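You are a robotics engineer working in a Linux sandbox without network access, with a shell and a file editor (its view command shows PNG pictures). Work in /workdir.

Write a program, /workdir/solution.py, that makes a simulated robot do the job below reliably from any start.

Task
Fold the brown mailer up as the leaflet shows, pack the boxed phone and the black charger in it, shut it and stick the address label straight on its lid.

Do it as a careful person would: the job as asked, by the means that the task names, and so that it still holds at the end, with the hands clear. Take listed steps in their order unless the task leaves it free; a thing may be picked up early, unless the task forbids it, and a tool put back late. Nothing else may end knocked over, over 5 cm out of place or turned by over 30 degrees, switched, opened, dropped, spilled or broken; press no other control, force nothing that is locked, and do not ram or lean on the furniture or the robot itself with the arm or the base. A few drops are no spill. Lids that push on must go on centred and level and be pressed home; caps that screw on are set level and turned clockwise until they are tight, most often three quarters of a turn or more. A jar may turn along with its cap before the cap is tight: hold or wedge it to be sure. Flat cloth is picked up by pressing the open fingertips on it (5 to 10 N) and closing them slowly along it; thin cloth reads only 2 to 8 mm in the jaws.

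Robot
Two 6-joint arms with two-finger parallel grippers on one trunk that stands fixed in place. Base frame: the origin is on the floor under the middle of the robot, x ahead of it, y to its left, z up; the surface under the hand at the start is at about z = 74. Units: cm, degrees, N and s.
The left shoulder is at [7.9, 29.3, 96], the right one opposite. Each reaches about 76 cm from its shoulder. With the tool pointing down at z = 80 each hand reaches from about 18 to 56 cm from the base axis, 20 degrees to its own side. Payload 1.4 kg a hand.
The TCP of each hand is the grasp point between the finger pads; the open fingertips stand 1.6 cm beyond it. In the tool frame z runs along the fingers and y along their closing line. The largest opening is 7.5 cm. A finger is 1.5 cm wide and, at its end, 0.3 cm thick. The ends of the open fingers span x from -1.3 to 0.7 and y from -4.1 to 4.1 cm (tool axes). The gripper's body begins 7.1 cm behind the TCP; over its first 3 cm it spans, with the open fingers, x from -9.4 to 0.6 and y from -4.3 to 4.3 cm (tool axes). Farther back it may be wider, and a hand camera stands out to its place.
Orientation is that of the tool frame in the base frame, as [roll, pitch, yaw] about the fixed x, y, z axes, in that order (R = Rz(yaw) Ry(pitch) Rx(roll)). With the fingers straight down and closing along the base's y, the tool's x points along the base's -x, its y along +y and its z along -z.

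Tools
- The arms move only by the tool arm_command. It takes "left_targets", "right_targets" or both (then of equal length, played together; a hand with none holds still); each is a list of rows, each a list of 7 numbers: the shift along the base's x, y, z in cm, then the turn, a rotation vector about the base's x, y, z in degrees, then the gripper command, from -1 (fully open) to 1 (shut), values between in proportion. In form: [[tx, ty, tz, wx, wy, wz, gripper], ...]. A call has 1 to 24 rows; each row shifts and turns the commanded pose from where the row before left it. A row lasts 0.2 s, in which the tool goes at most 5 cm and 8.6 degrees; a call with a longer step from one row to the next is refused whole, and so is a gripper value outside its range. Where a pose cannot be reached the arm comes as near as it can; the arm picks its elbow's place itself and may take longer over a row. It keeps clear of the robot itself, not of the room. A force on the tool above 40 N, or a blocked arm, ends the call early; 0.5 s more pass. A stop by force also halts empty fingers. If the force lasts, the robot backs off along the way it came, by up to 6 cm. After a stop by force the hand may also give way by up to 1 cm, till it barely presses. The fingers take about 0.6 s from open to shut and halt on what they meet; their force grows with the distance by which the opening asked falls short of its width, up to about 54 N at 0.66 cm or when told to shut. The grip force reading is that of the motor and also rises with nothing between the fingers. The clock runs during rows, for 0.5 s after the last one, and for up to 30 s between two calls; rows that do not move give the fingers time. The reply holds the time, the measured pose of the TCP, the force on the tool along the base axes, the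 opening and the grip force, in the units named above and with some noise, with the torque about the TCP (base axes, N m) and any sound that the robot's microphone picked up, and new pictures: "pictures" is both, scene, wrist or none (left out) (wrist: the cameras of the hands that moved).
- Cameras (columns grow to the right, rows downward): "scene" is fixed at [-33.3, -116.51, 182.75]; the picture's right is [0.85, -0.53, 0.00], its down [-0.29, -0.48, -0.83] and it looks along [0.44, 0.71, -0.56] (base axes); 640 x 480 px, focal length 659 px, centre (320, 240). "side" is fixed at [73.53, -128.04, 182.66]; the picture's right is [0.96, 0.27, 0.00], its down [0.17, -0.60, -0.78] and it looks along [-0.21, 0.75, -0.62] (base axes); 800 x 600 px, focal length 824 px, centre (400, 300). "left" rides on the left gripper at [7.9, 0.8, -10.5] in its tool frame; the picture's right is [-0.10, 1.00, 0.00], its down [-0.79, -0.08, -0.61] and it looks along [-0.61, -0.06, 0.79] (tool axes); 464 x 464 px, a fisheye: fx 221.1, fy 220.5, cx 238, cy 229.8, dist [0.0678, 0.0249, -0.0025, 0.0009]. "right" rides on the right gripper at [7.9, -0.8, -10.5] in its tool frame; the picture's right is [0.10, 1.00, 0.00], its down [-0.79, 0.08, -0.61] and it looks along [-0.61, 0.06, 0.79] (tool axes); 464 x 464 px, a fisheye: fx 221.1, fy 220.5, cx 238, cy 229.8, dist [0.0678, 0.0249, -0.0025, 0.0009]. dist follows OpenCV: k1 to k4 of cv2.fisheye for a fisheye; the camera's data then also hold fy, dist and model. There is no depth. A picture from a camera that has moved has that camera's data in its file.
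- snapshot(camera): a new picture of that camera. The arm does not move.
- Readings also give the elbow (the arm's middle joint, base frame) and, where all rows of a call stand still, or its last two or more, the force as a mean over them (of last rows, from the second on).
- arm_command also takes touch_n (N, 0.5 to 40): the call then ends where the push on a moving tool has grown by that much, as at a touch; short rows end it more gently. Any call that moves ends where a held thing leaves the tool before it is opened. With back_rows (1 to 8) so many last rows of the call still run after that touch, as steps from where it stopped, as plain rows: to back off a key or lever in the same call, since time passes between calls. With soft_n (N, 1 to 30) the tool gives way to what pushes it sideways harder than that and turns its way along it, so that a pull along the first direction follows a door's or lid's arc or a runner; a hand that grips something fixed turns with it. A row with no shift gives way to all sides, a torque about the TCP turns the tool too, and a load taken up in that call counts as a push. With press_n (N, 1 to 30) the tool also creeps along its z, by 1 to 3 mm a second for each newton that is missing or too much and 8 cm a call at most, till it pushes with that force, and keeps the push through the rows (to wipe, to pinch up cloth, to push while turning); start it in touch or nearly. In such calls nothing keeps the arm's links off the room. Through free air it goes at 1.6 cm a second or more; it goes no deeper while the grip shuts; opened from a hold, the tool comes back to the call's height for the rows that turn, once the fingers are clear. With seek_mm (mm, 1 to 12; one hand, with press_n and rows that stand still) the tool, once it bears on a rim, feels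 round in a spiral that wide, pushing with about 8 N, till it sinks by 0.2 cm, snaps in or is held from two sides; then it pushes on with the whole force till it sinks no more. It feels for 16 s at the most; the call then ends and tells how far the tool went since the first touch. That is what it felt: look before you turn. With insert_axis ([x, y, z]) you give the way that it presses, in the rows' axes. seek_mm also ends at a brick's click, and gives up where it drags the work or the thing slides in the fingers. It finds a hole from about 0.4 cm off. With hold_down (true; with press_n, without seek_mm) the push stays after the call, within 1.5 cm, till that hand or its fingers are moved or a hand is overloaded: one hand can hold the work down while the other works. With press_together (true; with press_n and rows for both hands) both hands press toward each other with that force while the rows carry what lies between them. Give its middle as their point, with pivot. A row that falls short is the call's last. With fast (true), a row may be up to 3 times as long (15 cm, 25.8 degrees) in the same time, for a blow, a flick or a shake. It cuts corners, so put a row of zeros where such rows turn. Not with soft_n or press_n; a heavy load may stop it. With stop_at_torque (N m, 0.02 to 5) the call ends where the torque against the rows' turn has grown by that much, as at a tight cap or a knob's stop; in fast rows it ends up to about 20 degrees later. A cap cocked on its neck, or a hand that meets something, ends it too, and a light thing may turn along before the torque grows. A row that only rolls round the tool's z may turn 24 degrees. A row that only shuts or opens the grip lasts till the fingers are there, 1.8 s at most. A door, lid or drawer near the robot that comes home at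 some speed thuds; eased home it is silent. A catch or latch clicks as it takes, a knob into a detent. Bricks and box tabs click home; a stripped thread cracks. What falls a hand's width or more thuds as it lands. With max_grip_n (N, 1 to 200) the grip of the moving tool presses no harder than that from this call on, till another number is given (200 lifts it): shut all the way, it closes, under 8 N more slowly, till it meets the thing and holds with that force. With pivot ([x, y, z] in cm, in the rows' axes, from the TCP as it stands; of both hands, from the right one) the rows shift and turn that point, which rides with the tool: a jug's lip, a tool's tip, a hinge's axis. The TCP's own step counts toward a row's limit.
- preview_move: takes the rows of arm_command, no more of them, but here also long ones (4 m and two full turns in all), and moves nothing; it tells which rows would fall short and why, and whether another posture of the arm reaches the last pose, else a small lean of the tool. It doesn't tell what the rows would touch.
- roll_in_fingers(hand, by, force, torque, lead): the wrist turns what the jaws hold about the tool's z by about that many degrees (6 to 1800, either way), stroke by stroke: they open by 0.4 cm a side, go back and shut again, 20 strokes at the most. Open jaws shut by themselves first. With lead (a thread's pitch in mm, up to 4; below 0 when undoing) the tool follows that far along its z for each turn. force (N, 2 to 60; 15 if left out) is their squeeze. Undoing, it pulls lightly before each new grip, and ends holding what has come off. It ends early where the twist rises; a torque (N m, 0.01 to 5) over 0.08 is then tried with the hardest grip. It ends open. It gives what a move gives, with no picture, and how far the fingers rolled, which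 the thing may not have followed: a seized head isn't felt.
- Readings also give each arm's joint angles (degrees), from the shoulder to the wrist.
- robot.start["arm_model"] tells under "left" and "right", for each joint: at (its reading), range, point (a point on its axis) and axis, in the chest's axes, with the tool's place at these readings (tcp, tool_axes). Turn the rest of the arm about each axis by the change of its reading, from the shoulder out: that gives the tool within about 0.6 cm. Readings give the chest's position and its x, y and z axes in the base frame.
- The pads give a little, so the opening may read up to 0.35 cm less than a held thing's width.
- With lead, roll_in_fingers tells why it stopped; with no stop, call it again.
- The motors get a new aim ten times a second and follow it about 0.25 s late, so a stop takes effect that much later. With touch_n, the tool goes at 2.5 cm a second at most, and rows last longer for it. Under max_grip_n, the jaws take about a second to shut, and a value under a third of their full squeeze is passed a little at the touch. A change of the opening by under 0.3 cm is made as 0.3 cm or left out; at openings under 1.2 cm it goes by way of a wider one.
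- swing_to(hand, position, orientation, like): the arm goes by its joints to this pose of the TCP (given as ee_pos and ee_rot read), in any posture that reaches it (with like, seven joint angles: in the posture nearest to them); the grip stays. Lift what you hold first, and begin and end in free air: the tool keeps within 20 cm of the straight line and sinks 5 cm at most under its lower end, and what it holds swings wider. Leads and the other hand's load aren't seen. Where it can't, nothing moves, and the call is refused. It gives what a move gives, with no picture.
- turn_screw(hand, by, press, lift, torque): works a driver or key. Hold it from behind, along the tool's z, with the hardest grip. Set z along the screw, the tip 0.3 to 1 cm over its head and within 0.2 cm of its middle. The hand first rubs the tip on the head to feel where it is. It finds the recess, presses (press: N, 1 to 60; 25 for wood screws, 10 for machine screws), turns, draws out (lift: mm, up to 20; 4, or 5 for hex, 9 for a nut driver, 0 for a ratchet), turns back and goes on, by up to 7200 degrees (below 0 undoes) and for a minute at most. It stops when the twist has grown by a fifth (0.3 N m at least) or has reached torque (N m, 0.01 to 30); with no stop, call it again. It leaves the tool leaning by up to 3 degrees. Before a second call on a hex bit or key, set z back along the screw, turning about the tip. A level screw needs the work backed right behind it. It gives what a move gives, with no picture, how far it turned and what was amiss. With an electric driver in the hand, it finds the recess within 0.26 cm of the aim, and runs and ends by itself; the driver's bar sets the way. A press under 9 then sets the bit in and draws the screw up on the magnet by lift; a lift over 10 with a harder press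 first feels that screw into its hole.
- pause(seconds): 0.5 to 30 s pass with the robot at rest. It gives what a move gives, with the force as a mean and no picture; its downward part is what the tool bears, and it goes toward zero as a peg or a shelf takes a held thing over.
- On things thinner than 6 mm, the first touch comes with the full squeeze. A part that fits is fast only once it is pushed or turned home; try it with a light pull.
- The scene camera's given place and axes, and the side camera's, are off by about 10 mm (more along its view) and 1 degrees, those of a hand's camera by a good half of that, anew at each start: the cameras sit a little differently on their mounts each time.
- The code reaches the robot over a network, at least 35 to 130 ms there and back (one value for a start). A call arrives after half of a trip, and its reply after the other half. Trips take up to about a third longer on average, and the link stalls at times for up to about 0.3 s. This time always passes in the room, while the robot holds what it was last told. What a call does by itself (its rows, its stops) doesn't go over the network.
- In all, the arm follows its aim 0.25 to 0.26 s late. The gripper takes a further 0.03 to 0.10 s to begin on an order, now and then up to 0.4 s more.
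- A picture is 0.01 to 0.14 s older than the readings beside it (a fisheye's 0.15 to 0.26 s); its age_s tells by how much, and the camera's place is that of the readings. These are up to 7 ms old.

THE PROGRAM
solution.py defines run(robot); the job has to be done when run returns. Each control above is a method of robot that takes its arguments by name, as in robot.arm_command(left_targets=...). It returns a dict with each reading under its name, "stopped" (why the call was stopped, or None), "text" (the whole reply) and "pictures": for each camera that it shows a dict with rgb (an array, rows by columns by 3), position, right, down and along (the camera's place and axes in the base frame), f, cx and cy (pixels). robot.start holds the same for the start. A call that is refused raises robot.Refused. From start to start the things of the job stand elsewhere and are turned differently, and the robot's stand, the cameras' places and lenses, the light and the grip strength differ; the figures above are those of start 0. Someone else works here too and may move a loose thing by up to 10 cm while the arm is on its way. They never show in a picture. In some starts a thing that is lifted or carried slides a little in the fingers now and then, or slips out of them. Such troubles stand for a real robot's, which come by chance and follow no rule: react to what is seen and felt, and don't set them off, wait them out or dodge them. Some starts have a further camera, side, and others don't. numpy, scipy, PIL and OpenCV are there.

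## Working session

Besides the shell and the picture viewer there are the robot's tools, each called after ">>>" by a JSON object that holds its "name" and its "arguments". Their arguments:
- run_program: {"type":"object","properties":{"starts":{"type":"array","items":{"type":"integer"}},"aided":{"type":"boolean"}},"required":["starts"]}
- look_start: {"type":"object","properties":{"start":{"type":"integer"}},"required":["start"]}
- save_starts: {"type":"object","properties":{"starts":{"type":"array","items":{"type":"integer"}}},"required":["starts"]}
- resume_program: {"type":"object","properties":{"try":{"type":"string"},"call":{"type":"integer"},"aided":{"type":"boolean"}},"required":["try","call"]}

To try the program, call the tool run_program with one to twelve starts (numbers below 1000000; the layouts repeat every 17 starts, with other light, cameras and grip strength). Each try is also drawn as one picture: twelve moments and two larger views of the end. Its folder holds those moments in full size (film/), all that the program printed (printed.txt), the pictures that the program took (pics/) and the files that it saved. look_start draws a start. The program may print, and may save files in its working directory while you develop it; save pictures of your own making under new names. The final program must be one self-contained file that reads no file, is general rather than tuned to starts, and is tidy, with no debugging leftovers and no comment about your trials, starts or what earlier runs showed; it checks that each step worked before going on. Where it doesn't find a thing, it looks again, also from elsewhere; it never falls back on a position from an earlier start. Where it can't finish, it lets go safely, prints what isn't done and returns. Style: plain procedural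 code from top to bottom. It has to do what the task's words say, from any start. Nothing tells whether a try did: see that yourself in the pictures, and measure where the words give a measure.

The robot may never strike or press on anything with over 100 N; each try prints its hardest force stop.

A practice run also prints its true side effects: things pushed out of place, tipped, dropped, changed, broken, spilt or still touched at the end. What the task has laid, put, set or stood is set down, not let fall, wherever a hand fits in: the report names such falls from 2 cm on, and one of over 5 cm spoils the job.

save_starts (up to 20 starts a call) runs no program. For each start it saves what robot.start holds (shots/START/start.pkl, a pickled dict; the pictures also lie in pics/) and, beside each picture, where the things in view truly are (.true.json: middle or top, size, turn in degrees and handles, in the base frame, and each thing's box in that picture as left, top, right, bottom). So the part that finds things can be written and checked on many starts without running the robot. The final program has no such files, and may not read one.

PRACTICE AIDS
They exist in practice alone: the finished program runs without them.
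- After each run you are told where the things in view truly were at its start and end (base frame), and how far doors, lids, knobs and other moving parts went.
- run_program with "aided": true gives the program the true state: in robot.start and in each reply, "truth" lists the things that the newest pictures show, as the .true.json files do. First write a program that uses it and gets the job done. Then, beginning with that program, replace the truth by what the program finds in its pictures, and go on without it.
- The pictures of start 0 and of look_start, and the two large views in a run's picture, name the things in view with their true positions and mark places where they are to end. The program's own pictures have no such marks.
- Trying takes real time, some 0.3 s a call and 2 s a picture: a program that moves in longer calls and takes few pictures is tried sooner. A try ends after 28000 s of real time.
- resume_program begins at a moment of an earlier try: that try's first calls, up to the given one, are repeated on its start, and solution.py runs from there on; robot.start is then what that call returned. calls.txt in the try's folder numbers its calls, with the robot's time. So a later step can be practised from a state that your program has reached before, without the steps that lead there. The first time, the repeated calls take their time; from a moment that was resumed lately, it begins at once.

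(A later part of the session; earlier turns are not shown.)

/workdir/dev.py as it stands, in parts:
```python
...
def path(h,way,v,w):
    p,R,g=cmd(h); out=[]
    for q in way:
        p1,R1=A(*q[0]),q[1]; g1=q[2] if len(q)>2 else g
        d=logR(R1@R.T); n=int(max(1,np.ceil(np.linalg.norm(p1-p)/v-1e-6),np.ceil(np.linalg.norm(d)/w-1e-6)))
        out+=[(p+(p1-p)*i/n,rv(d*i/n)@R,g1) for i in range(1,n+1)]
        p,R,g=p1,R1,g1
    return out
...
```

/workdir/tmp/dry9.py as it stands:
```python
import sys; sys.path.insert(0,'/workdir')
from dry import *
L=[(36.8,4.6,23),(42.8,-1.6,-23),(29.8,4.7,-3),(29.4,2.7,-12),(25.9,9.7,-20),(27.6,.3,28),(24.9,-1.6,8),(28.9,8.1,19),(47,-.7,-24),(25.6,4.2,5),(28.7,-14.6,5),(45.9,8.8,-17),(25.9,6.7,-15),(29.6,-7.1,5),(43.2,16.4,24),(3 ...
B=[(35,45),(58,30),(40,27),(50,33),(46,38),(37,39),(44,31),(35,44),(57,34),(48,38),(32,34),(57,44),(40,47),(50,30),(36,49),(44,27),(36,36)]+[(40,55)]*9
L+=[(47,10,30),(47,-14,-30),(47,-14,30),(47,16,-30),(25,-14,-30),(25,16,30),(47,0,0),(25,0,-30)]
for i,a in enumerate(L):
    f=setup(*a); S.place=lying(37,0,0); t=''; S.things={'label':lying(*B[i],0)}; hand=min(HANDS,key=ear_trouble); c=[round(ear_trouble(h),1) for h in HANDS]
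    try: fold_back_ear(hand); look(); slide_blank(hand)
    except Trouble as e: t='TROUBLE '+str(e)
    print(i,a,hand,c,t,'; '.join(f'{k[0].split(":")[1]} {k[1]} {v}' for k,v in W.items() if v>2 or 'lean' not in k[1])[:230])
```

```bash
cd /workdir; cat src/p8_pack.py src/p1_math.py; cat dry.py; cat tmp/l.sh tmp/g.sh tmp/f.sh tmp/s.sh
```

```text
from p7_fold import *


# ---------------------------------------------------------------- packing

def pack(name):
    """Carries the thing low to the box and lays it in, the charger on the phone. The hand leans away
    from the upright lid."""
    def pose(u, v, height, opening=0., forward=10.):
        return aim('right', (u, v, height + 0.93), lean(forward, tilt), OUT, opening)

    width = SIZE[name][1]
    floor = CARD + width * 0.08 + (SIZE['phone'][2] if name == 'charger' else 0)
    park('left')
    _, tilt, _ = pick(name, PACKING_TILTS)
    carry(pose(-1, 22, 0, forward=0))
    S.things[name] = lying(*true_pose('right')[0][:2], 90)
    if holding(name):
        go('right', pose(-1, 21, 10), pose(-0.5, 0, 10), rest=1)
    if not holding(name):
        raise Trouble(f'the {name} slipped from the fingers')
    go('right', pose(0.3, 0, 6.5), pose(0.9, 0, floor + 0.8), pose(0.9, 0, floor), speed=1.2, rest=2)
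    S.carried = None
    grip('right', width + 0.6)
    go('right', pose(0.2, 0, 7, width + 0.6), pose(-1.5, 0, 11, width + 0.6), speed=2)


def packed(name):
    """Looks inside the box for a patch of the phone's white or of the charger's black."""
    def patch_inside(view):
        light, brown, _ = view.tones.transpose(2, 0, 1)
        black = ramp(light, -0.35, -0.55) * ramp(brown, -0.2, -0.35) * ramp(brown, -1.4, -1.2)
        shade = patches(view)[1] if name == 'phone' else black
        return cv2.blur(sample(shade * view.open, project(view, inside)), (12, 12))[6:-6, 6:-6].max()

    look()
    u, v = np.mgrid[-5:5:0.25, -8.5:8.5:0.25]
    inside = S.mailer.origin + np.dstack([u, v, np.full_like(u, 2.5)]) @ S.mailer.axes.T
    return max(map(patch_inside, S.views)) > 0.55


# ---------------------------------------------------------------- shutting the lid

def lid_tilt():
    return fold('back') + fold('lid') - 90


def on_lid(lid, along, off=0., v=0.):
    return vec(DEPTH, v, HEIGHT + CARD / 2) + rot_y(-lid) @ (off, 0, along)


def on_flap(lid, flap, along, off=0., v=0.):
    return on_lid(lid, LID_LENGTH, 0, v) + rot_y(-lid - flap) @ (off, 0, along)


def flap_pose(hand, lid, flap, opening=0., push=0., v=4.8):
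    """Jaws round the flap, from over its free edge."""
    return aim(hand, on_flap(lid, flap, 2.8, 0, v), rot_y(-lid - flap) @ lean(0, 30), OUT, opening,
               force=rot_y(-lid) @ -UP * push)


def take_flap(hand):
    lid, flap = lid_tilt(), fold('flap')
    travel({hand: [flap_pose(hand, lid, flap + 5, 5, v=v) for v in (22, 4.8)]})
    grip(hand, 0, max_grip_n=200)
    if read_opening(hand) < 0.08:
        raise Trouble('the flap is not in the fingers')
    go(hand, flap_pose(hand, lid, flap + 5, push=4), speed=1, rest=1)


def fold_wing(hand):
    """The near finger sweeps the wing round, and the jaws pinch it flat on the lid."""
    def pose(angle, opening, push=0., radius=3.7, gap=0.7):
        c, s = cos_sin(angle)
        point = on_lid(lid, 5.85, 0.2 - radius * s + gap * c, WING_V + radius * c + gap * s)
        return aim(hand, point, lean(0, 58), OUT, opening, FRONT, vec(-c, -s, 0) * push)

    lid, start = lid_tilt(), max(fold(hand + ' wing'), 0)
    take_flap(OTHER[hand])
    sweep = [(angle, np.interp(angle, (0, 20, 60, 80, 100, 120, 165), (2, 3, 6.5, 7, 7, 6, 2)),
              np.interp(angle, (0, 20, 100, 120, 165), (0, 1.5, 3, 3, 0))) for angle in np.linspace(start, 165, 11)]
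    outside = pose(*sweep[0][:2], radius=8, gap=2.5)
    travel({hand: [above(outside, 6), outside, pose(*sweep[0][:2], gap=2.5)]})
    go(hand, *[pose(*step) for step in sweep], speed=0.9, rest=1, max_grip_n=200)
    go(hand, aim(hand, on_lid(lid, 5.85, v=5), lean(0, 58), OUT), speed=0.5, rest=4)
    go(hand, pose(165, 2), pose(140, 4.5), pose(120, 6.5), pose(90, OPEN), pose(70, OPEN), pose(60, OPEN, radius=8), speed=1.5)
    let_go(OTHER[hand])


def wing_stands(hand):
    name = hand + ' wing'
    return look([{name: 92}], {name: (0, 110), 'lid': (-10, 20)})[name] > 88


def straddle(lid, flap, tilt, along=4.2, gap=0.15, slack=0.):
    """The near fingertip on the flap and the far one, but for some slack, on the back of the lid."""
    span = (along * cos_sin(min(180 - flap, 90))[1] + CARD) / cos_sin(lid - tilt)[0]
    return aim('right', on_flap(lid, flap, along, gap), lean(tilt, 22), OUT, min(span + slack, OPEN), FRONT)


def follow(hand, way):
    """Leads the fingertips through the poses one by one, making up for what they have lagged so far."""
    lead = 0
    for pose in way:
        go(hand, shifted(pose, lead), speed=1, rest=1)
        p, R = read_pose(hand)
        lead = np.clip(lead + 0.7 * (pose[0] - p + (pose[1] - R)[:, 2] * TIP), -2, 2)


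def fold_flap():
    """Turns the flap in the jaws, no further than needed: its spring is what will keep the lid shut."""
    lid, flap = lid_tilt(), fold('flap')
    take_flap('right')
    for angles, push in ((np.linspace((lid, flap), (-10, 94), 11), 4), (np.linspace((-10, 94), (-2, 50), 6), 2)):
        go('right', *[flap_pose('right', *pair, push=push) for pair in angles[1:]], rest=1)
    let_go('right')


def flap_folded():
    return look([{'flap': 45}], {'flap': (0, 80), 'lid': (-10, 20)})['flap'] > 30


def tuck_flap():
    """The jaws straddle the flap's crease and squeeze the flap in while they bring the lid down.
    The far finger then holds the lid while the flap is let out against the front wall."""
    def holding_lid(angle, opening):
        return aim('right', on_lid(angle, 6, 0.3), lean(15, 22), OUT, opening, BACK)

    lid, flap = lid_tilt(), fold('flap')
    ready = straddle(lid, flap, 12 + 0.25 * lid, gap=1.5, slack=2.5)
    travel({'right': [shifted(ready, vec(-3, -6, 1)), ready]})
    lid = np.clip(lid, 5, 42)
    way = [straddle(lid, angle, 8 + 0.25 * lid, slack=2.5 * ramp(angle, 115, 80)) for angle in (70, 90, 106)]
    way += [straddle(angle, 117, 8 + 0.25 * angle) for angle in np.linspace(lid, 42, 2 + int(42 - lid) // 10)[1:]]
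    way += [straddle(48, 124, 21), straddle(55, 126, 25), straddle(63, 126, 28, 3.8), straddle(71, 118, 28, 3.1)]
    follow('right', way + [holding_lid(77, 5.5), holding_lid(82, 7)])
    go('right', holding_lid(70, 7), holding_lid(45, 7), speed=1)


def flap_tucked():
    folds = look([{'lid': 70, 'flap': 104}, {'lid': 38, 'flap': 58}], {'lid': (20, 92), 'flap': (40, 112)})
    return folds['lid'] > 58 and folds['flap'] + folds['lid'] > 158


def shut_lid():
    def pose(lid, push=0.):
        return aim('right', on_lid(lid, 8.5, 0.3), lean(15, 22), OUT, force=-UP * push)

    lid = lid_tilt()
    travel({'right': [above(pose(lid - 15), 6), pose(lid - 15)]})
    go('right', pose(lid), pose((lid + 90) / 2, 2), pose(90, 4), pose(90, 9), speed=0.7, rest=2)
    go('right', pose(90), pose(70), speed=0.7)


def lid_shut():
    look([{'lid': 91, 'flap': 88}], {'lid': (60, 96)})
    return lid_tilt() > 84
import re
from functools import partial
from itertools import product
from types import SimpleNamespace

import cv2
import numpy as np

HANDS = ('left', 'right')
SIDE = {'left': 1, 'right': -1}
OTHER = {'left': 'right', 'right': 'left'}
TABLE = 74.0
UP = np.array([0., 0., 1.])

S = SimpleNamespace()


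# ---------------------------------------------------------------- rotations

def vec(*values):
    return np.array(values, float)


def unit(v):
    return v / (np.linalg.norm(v, axis=-1, keepdims=True) + 1e-12)


def cos_sin(degrees):
    return np.cos(np.radians(degrees)), np.sin(np.radians(degrees))


def rot(w):
    """The matrix of a rotation vector in degrees."""
    return cv2.Rodrigues(np.radians(np.asarray(w, float)))[0]


def rotvec(R):
    return np.degrees(cv2.Rodrigues(np.ascontiguousarray(R))[0].ravel())


def rot_x(a):
    return rot((a, 0, 0))


def rot_y(a):
    return rot((0, a, 0))


def rot_z(a):
    return rot((0, 0, a))


def heading(R):
    return float(np.degrees(np.arctan2(R[1, 0], R[0, 0])))


def wrapped(angle, period=360):
    return (angle + period / 2) % period - period / 2


def tool_axes(along, camera_side):
    """The tool's frame from the way its fingers point and the side its camera is on."""
    z = unit(vec(*along))
    x = unit(vec(*camera_side) - z * (z @ camera_side))
    return np.array([x, np.cross(z, x), z]).T


class Trouble(Exception):
    """A step did not go as planned."""
# offline reach / hand-hand check: python dry.py FIRST LAST  x,y ...
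import sys,os,pickle,traceback
sys.path[:0]=['/workdir']; os.makedirs('/tmp/dry',exist_ok=True); os.chdir('/tmp/dry')
from harness import *
import p2_arm
from scipy.spatial.transform import Rotation as Rot
X=np.array([[0,.3,1,.7],[-1,.7,-2,1.3],[-3,1,-5,2],[7.9,0,-10.5,2.5],[-7.5,2.5,-8.5,2],[-1,2.5,-8.5,2],[-3,0,-13,3.5],[-3,0,-18,3.5],[-8,0,-12,2.5],[3,0,-13,1.5],[-3,0,-23,3.5]],float)
C=np.vstack([X[:,:3],X[:,:3]*[1,-1,1]]); RR=np.r_[X[:,3],X[:,3]]
def balls(p,R,w):
    c=C.copy(); c[:3,1]+=w/2; c[len(X):len(X)+3,1]-=w/2; return p+c@R.T
W={}
def warn(kind,val):
    fr=[x for x in traceback.extract_stack() if re.search('src/p[6-9]',x.filename) and x.name[0]!='<' and x.name not in('pose','carry_out')]
    k=(f'{fr[-1].name}:{fr[-1].lineno}',kind); W[k]=max(W.get(k,-99),round(float(val),1))
class Fake:
    Refused=Trouble
    def __init__(f):
        st=pickle.load(open('/workdir/shots/0/start.pkl','rb')); f.start=st
        f.st={h:[vec(35,17*SIDE[h],95),tool_axes(lean(),FRONT),0.] for h in HANDS}; f.q={}
    def reply(f):
        r={'time':0,'stopped':None,'text':'','heard':'click, click'}
        for h in HANDS:
            p,R,w=f.st[h]; r.update({h+'_ee_pos':p,h+'_ee_rot':Rot.from_matrix(R).as_euler('xyz',degrees=True),h+'_contact_force':[0,0,0],h+'_gripper_width':max(w,getattr(f,'held',0)),h+'_joint angles':np.insert(f.q.get(h,S.arm[h].zero),2,0)})
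        return r
    def pause(f,**k): return f.reply()
    def arm_command(f,**k):
        for i in range(max(len(k.get(h+'_targets',[])) for h in HANDS)):
            for h in HANDS:
                if h+'_targets' in k or h not in f.q:
                    r=k.get(h+'_targets',[[0]*6+[1]]*24)[i]; p,R,g=f.st[h]; f.st[h]=[p+r[:3],rot(r[3:6])@R,(1-r[6])*3.75]
                    f.q[h],e,a=real_inverse(h,*f.st[h][:2],np.zeros(3))
                    if a>2 or e>.3: warn(h[0]+' rowreach',a+10*e)
                    lo=(balls(*f.st[h])[:,2]-RR)[np.arange(22)%11>2].min()-74
                    if lo<0: warn(h[0]+' low',-lo)
            d=(np.linalg.norm(balls(*f.st['left'])[:,None]-balls(*f.st['right'])[None],axis=-1)-RR[:,None]-RR).min()
            if d<.6: warn('hands',.6-d)
            for h in HANDS:
                P=forward(h,f.q[h])[2]; L=np.array([P[2]+(P[3]-P[2])*t for t in np.linspace(0,1,7)]+[P[4]]); g=OTHER[h]
                P=forward(g,f.q[g])[2]; B=np.vstack([balls(*f.st[g]),[P[2]+(P[3]-P[2])*t for t in np.linspace(0,1,7)],[P[4]]])
                e=(np.linalg.norm(L[:,None]-B[None],axis=-1)-4-np.r_[RR,[4]*8]).min()
                if e<3: warn('arms',3-e)
                P=forward(h,f.q[h])[2]; c=f.st[h][0]+GRIPPER[:,:3]@f.st[h][1].T; d=P[2]-P[1]; t=np.clip((c-P[1])@d/(d@d),0,1)
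                e=(np.linalg.norm(c-P[1]-t[:,None]*d,axis=1)-GRIPPER[:,3]-3.8).min()
                if e<1.5: warn(h[0]+' upperarm',1.5-e)
        return f.reply()
real_inverse=p2_arm.inverse; real_off=p2_arm.off_the_stand
def inv(h,*a):
    q,e,l=real_inverse(h,*a)
    if l>1: warn(h[0]+' lean',l)
    return q,e,l
def off(c):
    o=real_off(c)
    if apart(c,o)[1]>1: warn('stand',apart(c,o)[1])
    return o
patch('inverse',inv); patch('off_the_stand',off); patch('photograph',lambda h:None)
def loc(views,ms,unsure):
    m=ms[0]
    m.match=1
    if 'base' in unsure and m.folds.get('back',0)<30: m.folds.update(base=17,back=0)
    return m
patch('locate',loc)
def setup(x,y,yaw=0):
    f=Fake(); set_up(f); S.reading=f.reply(); S.command={h:tuple(f.st[h]) for h in HANDS}; S.mailer=lying(x,y,yaw); S.place=lying(x,y,0); S.side_place=lying(max(x,37),y,0); S.first="right"; f.held=.2; W.clear(); return f
if __name__=='__main__':
  for a in sys.argv[3:]:
    setup(*map(float,a.split(','))); i0=int(sys.argv[1])
    if i0>5: S.mailer.folds.update(base=17,back=0,front=85*(i0>7))
    for name,act,check in M.STEPS[i0:int(sys.argv[2])+1]:
        try: act(); check()
        except Trouble as e: print(a,name,'TROUBLE',e)
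    print(a,'; '.join(f'{k[0]} {k[1]} {v}' for k,v in W.items()))
#!/bin/bash
# compact log summary: l.sh RUNprefix
for d in /workdir/runs/$1*; do echo "-- $(basename $d)"; grep -E '^==|LOOK|rouble|TROUBLE|STOP|SHORT|NOTE' $d/log.txt | sed 's/  */ /g' | cut -c1-${2:-230}; done
#!/bin/bash
# g.sh RUN from to : compact film log
sed 's/  */ /g; s/\[ /[/g; s/ [a-z_]*:[0-9]*>/ /; s/(row [0-9]*: the arm would/(/' /workdir/runs/$1*/log.txt | sed -n ${2:-1},${3:-999}p | cut -c1-${4:-220}
#!/bin/bash
# film log, one hand: f.sh RUN from to dropregex
bash /workdir/tmp/g.sh $1 ${2:-1} ${3:-999} 300 | sed -E 's/M\(([^)]*)\) /M\1 /; s/ (lbe|lfe)=[0-9-]*//g' | sed -E "s/${4:-zzzz}//g"
#!/bin/bash
# s.sh RUN 'from-regex' 'keep-regex' N
sed -n "/$2/,\$p" /workdir/runs/$1*/log.txt | sed 's/  */ /g; s/\[ /[/g; s/ [a-z_]*:[0-9]*>/ /; s/ STOP stopped in row \([0-9]*\) (\(.\)[a-z]* hand).*/ STOP\1\2/; s/ (the readings.*//' | grep -E "$3" | head -${4:-30} | cut -c1-${5:-170}
```

```bash
cd /workdir; sed -i 's/f.held=.2;/f.held=.85;/' dry.py; python dry.py 5 11 37,-4 34,2 41,-8; python tmp/dry9.py 2>&1 | tail -20 | cut -c1-200; cat > solution.py <<'E'
import sys; sys.path.insert(0,'/workdir')
import harness
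from harness import *
def run(robot):
    harness.run(robot, until=9, resume='112_start102', film=(7,))
E
```

```text
37,-4 
34,2 push_front_wall:127 stand 6.0
41,-8 
5 (27.6, 0.3, 28) right [5.8, -1]  
6 (24.9, -1.6, 8) right [2.4, -1]  
7 (28.9, 8.1, 19) right [1.7, -1]  
8 (47, -0.7, -24) right [11.2, -1]  
9 (25.6, 4.2, 5) right [1, -1]  
10 (28.7, -14.6, 5) right [1, -1]  22 arms 1.5
11 (45.9, 8.8, -17) right [5.9, -1]  
12 (25.9, 6.7, -15) left [1, 1.5]  
13 (29.6, -7.1, 5) right [1, -1]  
14 (43.2, 16.4, 24) left [4.7, 12.9]  22 arms 0.8; 22 r low 3.2; 63 r low 3.2
15 (33, 4.4, 8) right [31.8, -1]  
16 (44.3, 3.3, -32) right [9.3, -1]  
17 (47, 10, 30) left [1, 14.5]  22 r low 2.8; 63 r low 2.8
18 (47, -14, -30) right [18.6, -1]  22 l rowreach 3.9; 22 l low 3.9; 63 l low 3.9; 63 l rowreach 5.8
19 (47, -14, 30) left [1, 7.3]  30 l lean 6.2
20 (47, 16, -30) right [9.1, -0.1]  30 r lean 8.9; 54 r rowreach 3.0; 50 r lean 2.6
21 (25, -14, -30) left [1.2, 7.1]  22 stand 10.0
22 (25, 16, 30) right [9.1, 0.6]  22 stand 10.0
23 (47, 0, 0) right [4.0, 2.0]  
24 (25, 0, -30) left [1, 7.1]  22 stand 10.0
```

>>> {"name": "resume_program", "arguments": {"try": "112_start102", "call": 151, "aided": true}}

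```text
start 102: the program ran to its end; ended at 360 s after 91 calls; force stops 0; side effects: none; picture: runs/118_start102/film.png
truly, at the start (base frame, cm): brown mailer middle [36.8, 4.6, 74.1], turned -67.0 degrees; boxed phone middle [41.8, -31.6, 74.8], turned -22.0 degrees; brown mailer inside top [37.1, 4.8, 74.3], turned -67.0 degrees; black charger middle [25.6, -16.5, 75.0], turned -101.0 degrees; address label middle [35.1, 44.9, 81.5], turned -98.0 degrees; brown mailer right front ear middle [33.5, -9.6, 74.1], turned to -0.0 degrees (shut 90.0, open 0.0); brown mailer left outer wall middle [31.7, 16.7, 74.1], turned to -0.0 degrees (shut 90.0, open 0.0); brown mailer right outer wall middle [41.8, -7.5, 74.1], turned to -0.0 degrees (shut 90.0, open 0.0); brown mailer left front ear middle [24.3, 12.3, 74.1], turned to -0.0 degrees (shut 90.0, open 0.0); brown mailer left wall top middle [30.3, 20.0, 74.1], turned to 0.0 degrees (shut 90.0, open 0.0); brown mailer right wall top middle [43.2, -10.8, 74.1], turned to 0.0 degrees (shut 90.0, open 0.0); brown mailer front wall middle [28.8, 1.3, 74.1], turned to 0.0 degrees (shut 90.0, open 0.0); brown mailer right inner wall middle [44.6, -14.0, 74.1], turned to 0.0 degrees (shut 90.0, open 0.0); brown mailer left inner wall middle [29.0, 23.3, 74.1], turned to 0.0 degrees (shut 90.0, open 0.0); brown mailer left back ear middle [40.0, 18.9, 74.1], turned to 0.0 degrees (shut 90.0, open 0.0); brown mailer back wall middle [44.8, 8.0, 74.1], turned to -0.0 degrees (shut 90.0, open 0.0)
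truly, at the end (base frame, cm): brown mailer middle [37.8, 0.8, 75.9], turned -93.0 degrees; boxed phone middle [41.8, -31.6, 74.8], turned -22.0 degrees; brown mailer inside top [38.3, 0.7, 75.9], turned -93.0 degrees; black charger middle [49.1, -24.5, 75.0], turned -178.0 degrees; address label middle [35.1, 44.9, 81.5], turned -98.0 degrees; brown mailer left front ear middle [36.3, 10.5, 80.2], turned to 86.7 degrees (shut 90.0, open 0.0); brown mailer right front ear middle [35.2, -8.5, 80.2], turned to 92.8 degrees (shut 90.0, open 0.0); brown mailer left wall top middle [38.7, 17.4, 75.9], turned to 0.9 degrees (shut 90.0, open 0.0); brown mailer right wall top middle [36.9, -15.9, 75.9], turned to 0.4 degrees (shut 90.0, open 0.0); brown mailer left inner wall middle [39.0, 20.9, 76.0], turned to 0.4 degrees (shut 90.0, open 0.0); brown mailer left outer wall middle [38.5, 13.8, 75.9], turned to -0.0 degrees (shut 90.0, open 0.0); brown mailer right inner wall middle [36.7, -19.4, 75.9], turned to -0.0 degrees (shut 90.0, open 0.0); brown mailer right outer wall middle [37.1, -12.3, 75.9], turned to 0.0 degrees (shut 90.0, open 0.0); brown mailer front wall middle [33.4, 1.0, 80.8], turned to 84.1 degrees (shut 90.0, open 0.0); brown mailer right back ear middle [45.5, -9.2, 76.6], turned to 90.2 degrees (shut 90.0, open 0.0); brown mailer left back ear middle [46.6, 9.8, 76.6], turned to 90.2 degrees (shut 90.0, open 0.0)
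truly, parts that move: brown mailer right front ear turns from 90 (shut) to 0 (open) degrees: -0 at the start, -75.8 to 172 on the way, 92.8 at the end; brown mailer left outer wall turns from 90 (shut) to 0 (open) degrees: -0 at the start, -0.4 to 0.5 on the way, -0 at the end; brown mailer right outer wall turns from 90 (shut) to 0 (open) degrees: -0 at the start, -0.1 to 0.7 on the way, 0 at the end; brown mailer left front ear turns from 90 (shut) to 0 (open) degrees: -0 at the start, -75.8 to 172.1 on the way, 86.7 at the end; brown mailer left wall top turns from 90 (shut) to 0 (open) degrees: 0 at the start, 0 to 1.3 on the way, 0.9 at the end; brown mailer right wall top turns from 90 (shut) to 0 (open) degrees: 0 at the start, 0 to 0.4 on the way, 0.4 at the end; brown mailer front wall turns from 90 (shut) to 0 (open) degrees: 0 at the start, 0 to 160.5 on the way, 84.1 at the end; brown mailer right inner wall turns from 90 (shut) to 0 (open) degrees: 0 at the start, 0 to 0 on the way, -0 at the end
end roll the right side in M(37.8,0.8,-3,t19) bw=18 fw=84 lbe=90 lfe=87 rbe=90 rfe=93
```

```bash
cd /workdir; bash tmp/g.sh 118 1 30 190; cat > solution.py <<'E'
import sys; sys.path.insert(0,'/workdir')
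import harness
from harness import *
def run(robot):
    harness.run(robot, until=11, resume='112_start109', film=(10,11))
E
```

```text
resumed 7 0.0
== 7 fold the front wall @152
#153 press:63 L[-4.8 16.7 18.8] w0.00 g34 F[-2 -1 0] R[2.6 0.8 3.8] w0.00 g41 F[0 -1 1] M(38.1,0.7,-2,t19) bw=19 fw=43 lbe=90 rbe=90
#155 press:64 L[-4.8 16.7 18.8] w0.00 g34 F[-1 1 0] R[2.4 0.8 0.2] w0.00 g41 F[0 -2 18] M(37.8,0.7,-2,t0) bw=19 fw=42 lbe=90 rbe=90
#157 fold_front_wall:163 L[-8.1 3.7 3.3] w7.49 g0 F[1 0 0] R[2.4 0.8 0.2] w0.00 g41 F[0 -2 17] M(37.8,0.7,-2,t0) bw=19 fw=42 lbe=90 rbe=90
#159 push_front_wall:123 L[-5.9 3.2 4.4] w7.49 g0 F[1 -2 0] R[2.4 0.8 0.2] w0.00 g41 F[0 -2 17] M(37.8,0.7,-2,t0) bw=19 fw=45 lbe=90 rbe=90
#161 push_front_wall:123 L[-5.2 3.3 4.8] w7.49 g0 F[-1 0 -1] R[2.4 0.8 0.2] w0.00 g41 F[0 -1 18] M(37.8,0.7,-2,t0) bw=19 fw=53 lbe=90 rbe=90
#163 push_front_wall:123 L[-4. 3.3 5.6] w7.49 g1 F[-2 0 -1] R[2.4 0.8 0.2] w0.00 g42 F[0 -2 18] M(37.8,0.7,-2,t0) bw=19 fw=65 lbe=90 rbe=90
#165 push_front_wall:123 L[-3.4 3.4 5.8] w6.91 g1 F[-4 1 -1] R[2.4 0.8 0.2] w0.00 g41 F[0 -2 17] M(37.8,0.7,-2,t0) bw=19 fw=74 lbe=90 rbe=90
#167 push_front_wall:123 L[-3.1 3.4 5.7] w6.55 g1 F[-6 0 1] R[2.4 0.8 0.2] w0.00 g41 F[1 -1 18] M(37.8,0.7,-2,t0) bw=19 fw=79 lbe=90 rbe=90
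#169 push_front_wall:123 L[-2.2 3.4 5.8] w6.55 g2 F[-6 2 -1] R[2.5 0.8 0.2] w0.00 g41 F[-1 -2 17] M(37.8,0.7,-2,t0) bw=19 fw=89 lbe=90 rbe=90
#171 push_front_wall:123 L[-1.3 3.5 5.6] w6.10 g2 F[-6 0 0] R[2.5 0.8 0.2] w0.00 g41 F[0 -3 18] M(37.8,0.7,-3,t0) bw=19 fw=102 lbe=90 rbe=90
#173 push_front_wall:123 L[-0.1 3.5 5.1] w6.10 g2 F[-8 1 3] R[2.5 0.8 0.2] w0.00 g41 F[-1 -1 18] M(37.8,0.7,-3,t0) bw=19 fw=117 lbe=90 rbe=90
#175 push_front_wall:123 L[0.9 3.5 4.4] w6.07 g2 F[-6 1 2] R[2.5 0.8 0.2] w0.00 g40 F[0 -2 19] M(37.8,0.7,-3,t0) bw=19 fw=132 lbe=90 rbe=90
#177 push_front_wall:123 L[1.2 3.5 3.8] w6.10 g2 F[-7 2 7] R[2.5 0.8 0.2] w0.00 g41 F[-1 -2 18] M(37.8,0.7,-3,t0) bw=19 fw=138 lbe=90 lfe=-5 rbe=90 rfe=-5
#179 push_front_wall:123 L[1.4 3.5 3.6] w6.10 g2 F[-6 2 9] R[2.5 0.8 0.2] w0.00 g41 F[-1 -1 18] M(37.8,0.7,-3,t0) bw=19 fw=140 lbe=90 lfe=-11 rbe=90 rfe=-11
#181 push_front_wall:123 L[1.6 3.5 3.4] w6.10 g2 F[-8 1 11] R[2.5 0.8 0.2] w0.00 g41 F[-1 0 17] M(37.8,0.7,-3,t0) bw=19 fw=143 lbe=90 lfe=-17 rbe=90 rfe=-17
#183 push_front_wall:123 L[1.8 3.6 3.1] w6.12 g3 F[-10 2 14] R[2.5 0.8 0.2] w0.00 g41 F[1 -1 16] M(37.8,0.7,-3,t0) bw=19 fw=146 lbe=90 lfe=-25 rbe=90 rfe=-25
#185 push_front_wall:123 L[1.9 3.6 2.9] w6.12 g2 F[-10 3 16] R[2.5 0.8 0.2] w0.00 g40 F[0 -2 17] M(37.8,0.7,-3,t0) bw=19 fw=149 lbe=90 lfe=-34 rbe=90 rfe=-34
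#187 push_front_wall:123 L[2. 3.6 2.6] w6.10 g2 F[-7 3 16] R[2.5 0.8 0.2] w0.00 g41 F[0 -3 17] M(37.8,0.7,-3,t0) bw=19 fw=153 lbe=90 lfe=-50 rbe=90 rfe=-50
#189 push_front_wall:123 L[2.2 3.6 2.1] w6.10 g2 F[-6 1 14] R[2.5 0.8 0.2] w0.00 g41 F[0 -2 17] M(37.8,0.7,-3,t0) bw=19 fw=160 lbe=90 lfe=-72 rbe=90 rfe=-72
#191 push_front_wall:123 L[2.2 3.6 2.1] w6.07 g1 F[-3 0 14] R[2.5 0.8 0.2] w0.00 g41 F[0 -1 18] M(37.8,0.7,-3,t0) bw=19 fw=160 lbe=90 lfe=-74 rbe=90 rfe=-74
#193 push_front_wall:125 L[2.1 3.5 1.9] w6.07 g1 F[-2 2 16] R[2.5 0.8 0.2] w0.00 g41 F[-1 -1 18] M(37.8,0.7,-3,t0) bw=19 fw=160 lbe=90 lfe=-76 rbe=90 rfe=-76
#195 push_front_wall:126 L[-3.7 3.5 5.4] w7.06 g0 F[3 -2 -1] R[2.5 0.8 0.2] w0.00 g41 F[0 -2 17] M(37.8,0.7,-3,t0) bw=19 fw=93 lbe=90 lfe=-39 rbe=90 rfe=-39
#197 push_front_wall:127 L[-5.8 4.9 9. ] w7.06 g0 F[2 -1 -1] R[2.5 0.8 0.2] w0.00 g42 F[0 -2 17] M(37.8,0.7,-3,t0) bw=19 fw=93 lbe=90 lfe=-39 rbe=90 rfe=-39
#199 rise:43 L[-6.2 5.1 13.3] w7.06 g0 F[0 0 -1] R[2.2 1.2 13.1] w0.00 g41 F[0 -1 -2] 
#200 look:65 L[-3.9 16.8 18.8] w0.00 g42 F[-2 1 -1] R[-2.5 17.1 18.7] w0.00 g41 F[1 1 0] M(38.2,0.7,-3,t20) bw=19 fw=93 lbe=90 lfe=-39 rbe=90 rfe=-39
 LOOK 38.0,0.7,-3 z0.1 m0.72 4s tip=19 fw=95 lbe=90 lfe=-40 rbe=91 rfe=-40 | T M(38.2,0.7,-3,t20) bw=19 fw=93 lbe=90 lfe=-39 rbe=90 rfe=-39
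 done cpu 5s M(38.2,0.7,-3,t20) bw=19 fw=93 lbe=90 lfe=-39 rbe=90 rfe=-39
== 8 fold the left front ear @204
```

>>> {"name": "resume_program", "arguments": {"try": "112_start109", "call": 229, "aided": true}}

```text
start 109: the program ran to its end; ended at 623 s after 245 calls; force stops 0; side effects: none; picture: runs/119_start109/film.png
truly, at the start (base frame, cm): brown mailer middle [28.9, 8.1, 74.1], turned -71.0 degrees; boxed phone middle [52.8, -14.0, 74.8], turned 10.0 degrees; brown mailer inside top [29.3, 8.3, 74.3], turned -71.0 degrees; black charger middle [28.2, -22.0, 75.0], turned 24.0 degrees; address label middle [35.3, 43.9, 81.5], turned -55.0 degrees; brown mailer left back ear middle [33.1, 22.1, 74.1], turned to 0.0 degrees (shut 90.0, open 0.0); brown mailer back wall middle [37.1, 11.0, 74.1], turned to -0.0 degrees (shut 90.0, open 0.0); brown mailer left lid wing middle [41.5, 24.2, 74.1], turned to 0.0 degrees (shut 90.0, open 0.0); brown mailer lid middle [45.1, 13.7, 74.1], turned to -0.0 degrees (shut 90.0, open 0.0); brown mailer left outer wall middle [24.7, 20.5, 74.1], turned to -0.0 degrees (shut 90.0, open 0.0); brown mailer left wall top middle [23.5, 23.9, 74.1], turned to 0.0 degrees (shut 90.0, open 0.0); brown mailer right front ear middle [24.7, -5.9, 74.1], turned to -0.0 degrees (shut 90.0, open 0.0); brown mailer left inner wall middle [22.3, 27.2, 74.1], turned to 0.0 degrees (shut 90.0, open 0.0); brown mailer right wall top middle [34.3, -7.6, 74.1], turned to 0.0 degrees (shut 90.0, open 0.0); brown mailer right outer wall middle [33.2, -4.3, 74.1], turned to -0.0 degrees (shut 90.0, open 0.0); brown mailer right inner wall middle [35.5, -11.0, 74.1], turned to 0.0 degrees (shut 90.0, open 0.0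)
truly, at the end (base frame, cm): brown mailer middle [40.0, 0.9, 74.1], turned -92.0 degrees; boxed phone middle [54.3, -17.9, 74.8], turned 1.0 degrees; brown mailer inside top [40.4, 0.9, 74.3], turned -92.0 degrees; black charger middle [50.5, -26.8, 75.0], turned 1.0 degrees; address label middle [35.3, 43.9, 81.5], turned -55.0 degrees; brown mailer right wall top middle [39.6, -8.6, 80.7], turned to 80.9 degrees (shut 90.0, open 0.0); brown mailer right front ear middle [36.5, -8.5, 77.3], turned to 89.5 degrees (shut 90.0, open 0.0); brown mailer right inner wall middle [39.6, -8.2, 77.6], turned to 98.4 degrees (shut 90.0, open 0.0); brown mailer right outer wall middle [39.5, -9.0, 77.4], turned to 89.6 degrees (shut 90.0, open 0.0); brown mailer right lid wing middle [45.1, -10.4, 85.9], turned to 0.1 degrees (shut 90.0, open 0.0); brown mailer front wall middle [34.5, 1.1, 77.4], turned to 89.0 degrees (shut 90.0, open 0.0); brown mailer left lid wing middle [46.0, 11.7, 85.9], turned to 0.0 degrees (shut 90.0, open 0.0); brown mailer lid middle [45.5, 0.6, 85.9], turned to 0.3 degrees (shut 90.0, open 0.0); brown mailer left wall top middle [40.4, 10.4, 80.7], turned to 80.3 degrees (shut 90.0, open 0.0); brown mailer tuck flap middle [45.6, 0.6, 94.0], turned to 0.2 degrees (shut 90.0, open 0.0); brown mailer back wall middle [45.4, 0.7, 77.4], turned to 88.9 degrees (shut 90.0, open 0.0)
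truly, parts that move: brown mailer left back ear turns from 90 (shut) to 0 (open) degrees: 0 at the start, 0 to 95.1 on the way, 89.5 at the end; brown mailer back wall turns from 90 (shut) to 0 (open) degrees: -0 at the start, -0 to 91 on the way, 88.9 at the end; brown mailer left lid wing turns from 90 (shut) to 0 (open) degrees: 0 at the start, 0 to 0 on the way, 0 at the end; brown mailer lid turns from 90 (shut) to 0 (open) degrees: -0 at the start, -0.4 to 0.3 on the way, 0.3 at the end; brown mailer left outer wall turns from 90 (shut) to 0 (open) degrees: -0 at the start, -0 to 90.3 on the way, 89.6 at the end; brown mailer left wall top turns from 90 (shut) to 0 (open) degrees: 0 at the start, 0 to 99.1 on the way, 80.3 at the end; brown mailer right front ear turns from 90 (shut) to 0 (open) degrees: -0 at the start, -0 to 90.1 on the way, 89.5 at the end; brown mailer left inner wall turns from 90 (shut) to 0 (open) degrees: 0 at the start, 0 to 110.9 on the way, 99 at the end
end pack the phone M(40.0,0.9,-2,t0) bw=89 fw=89 lbe=90 lfe=90 liw=99 low=90 lwt=80 rbe=90 rfe=90 riw=98 row=90 rwt=81
```

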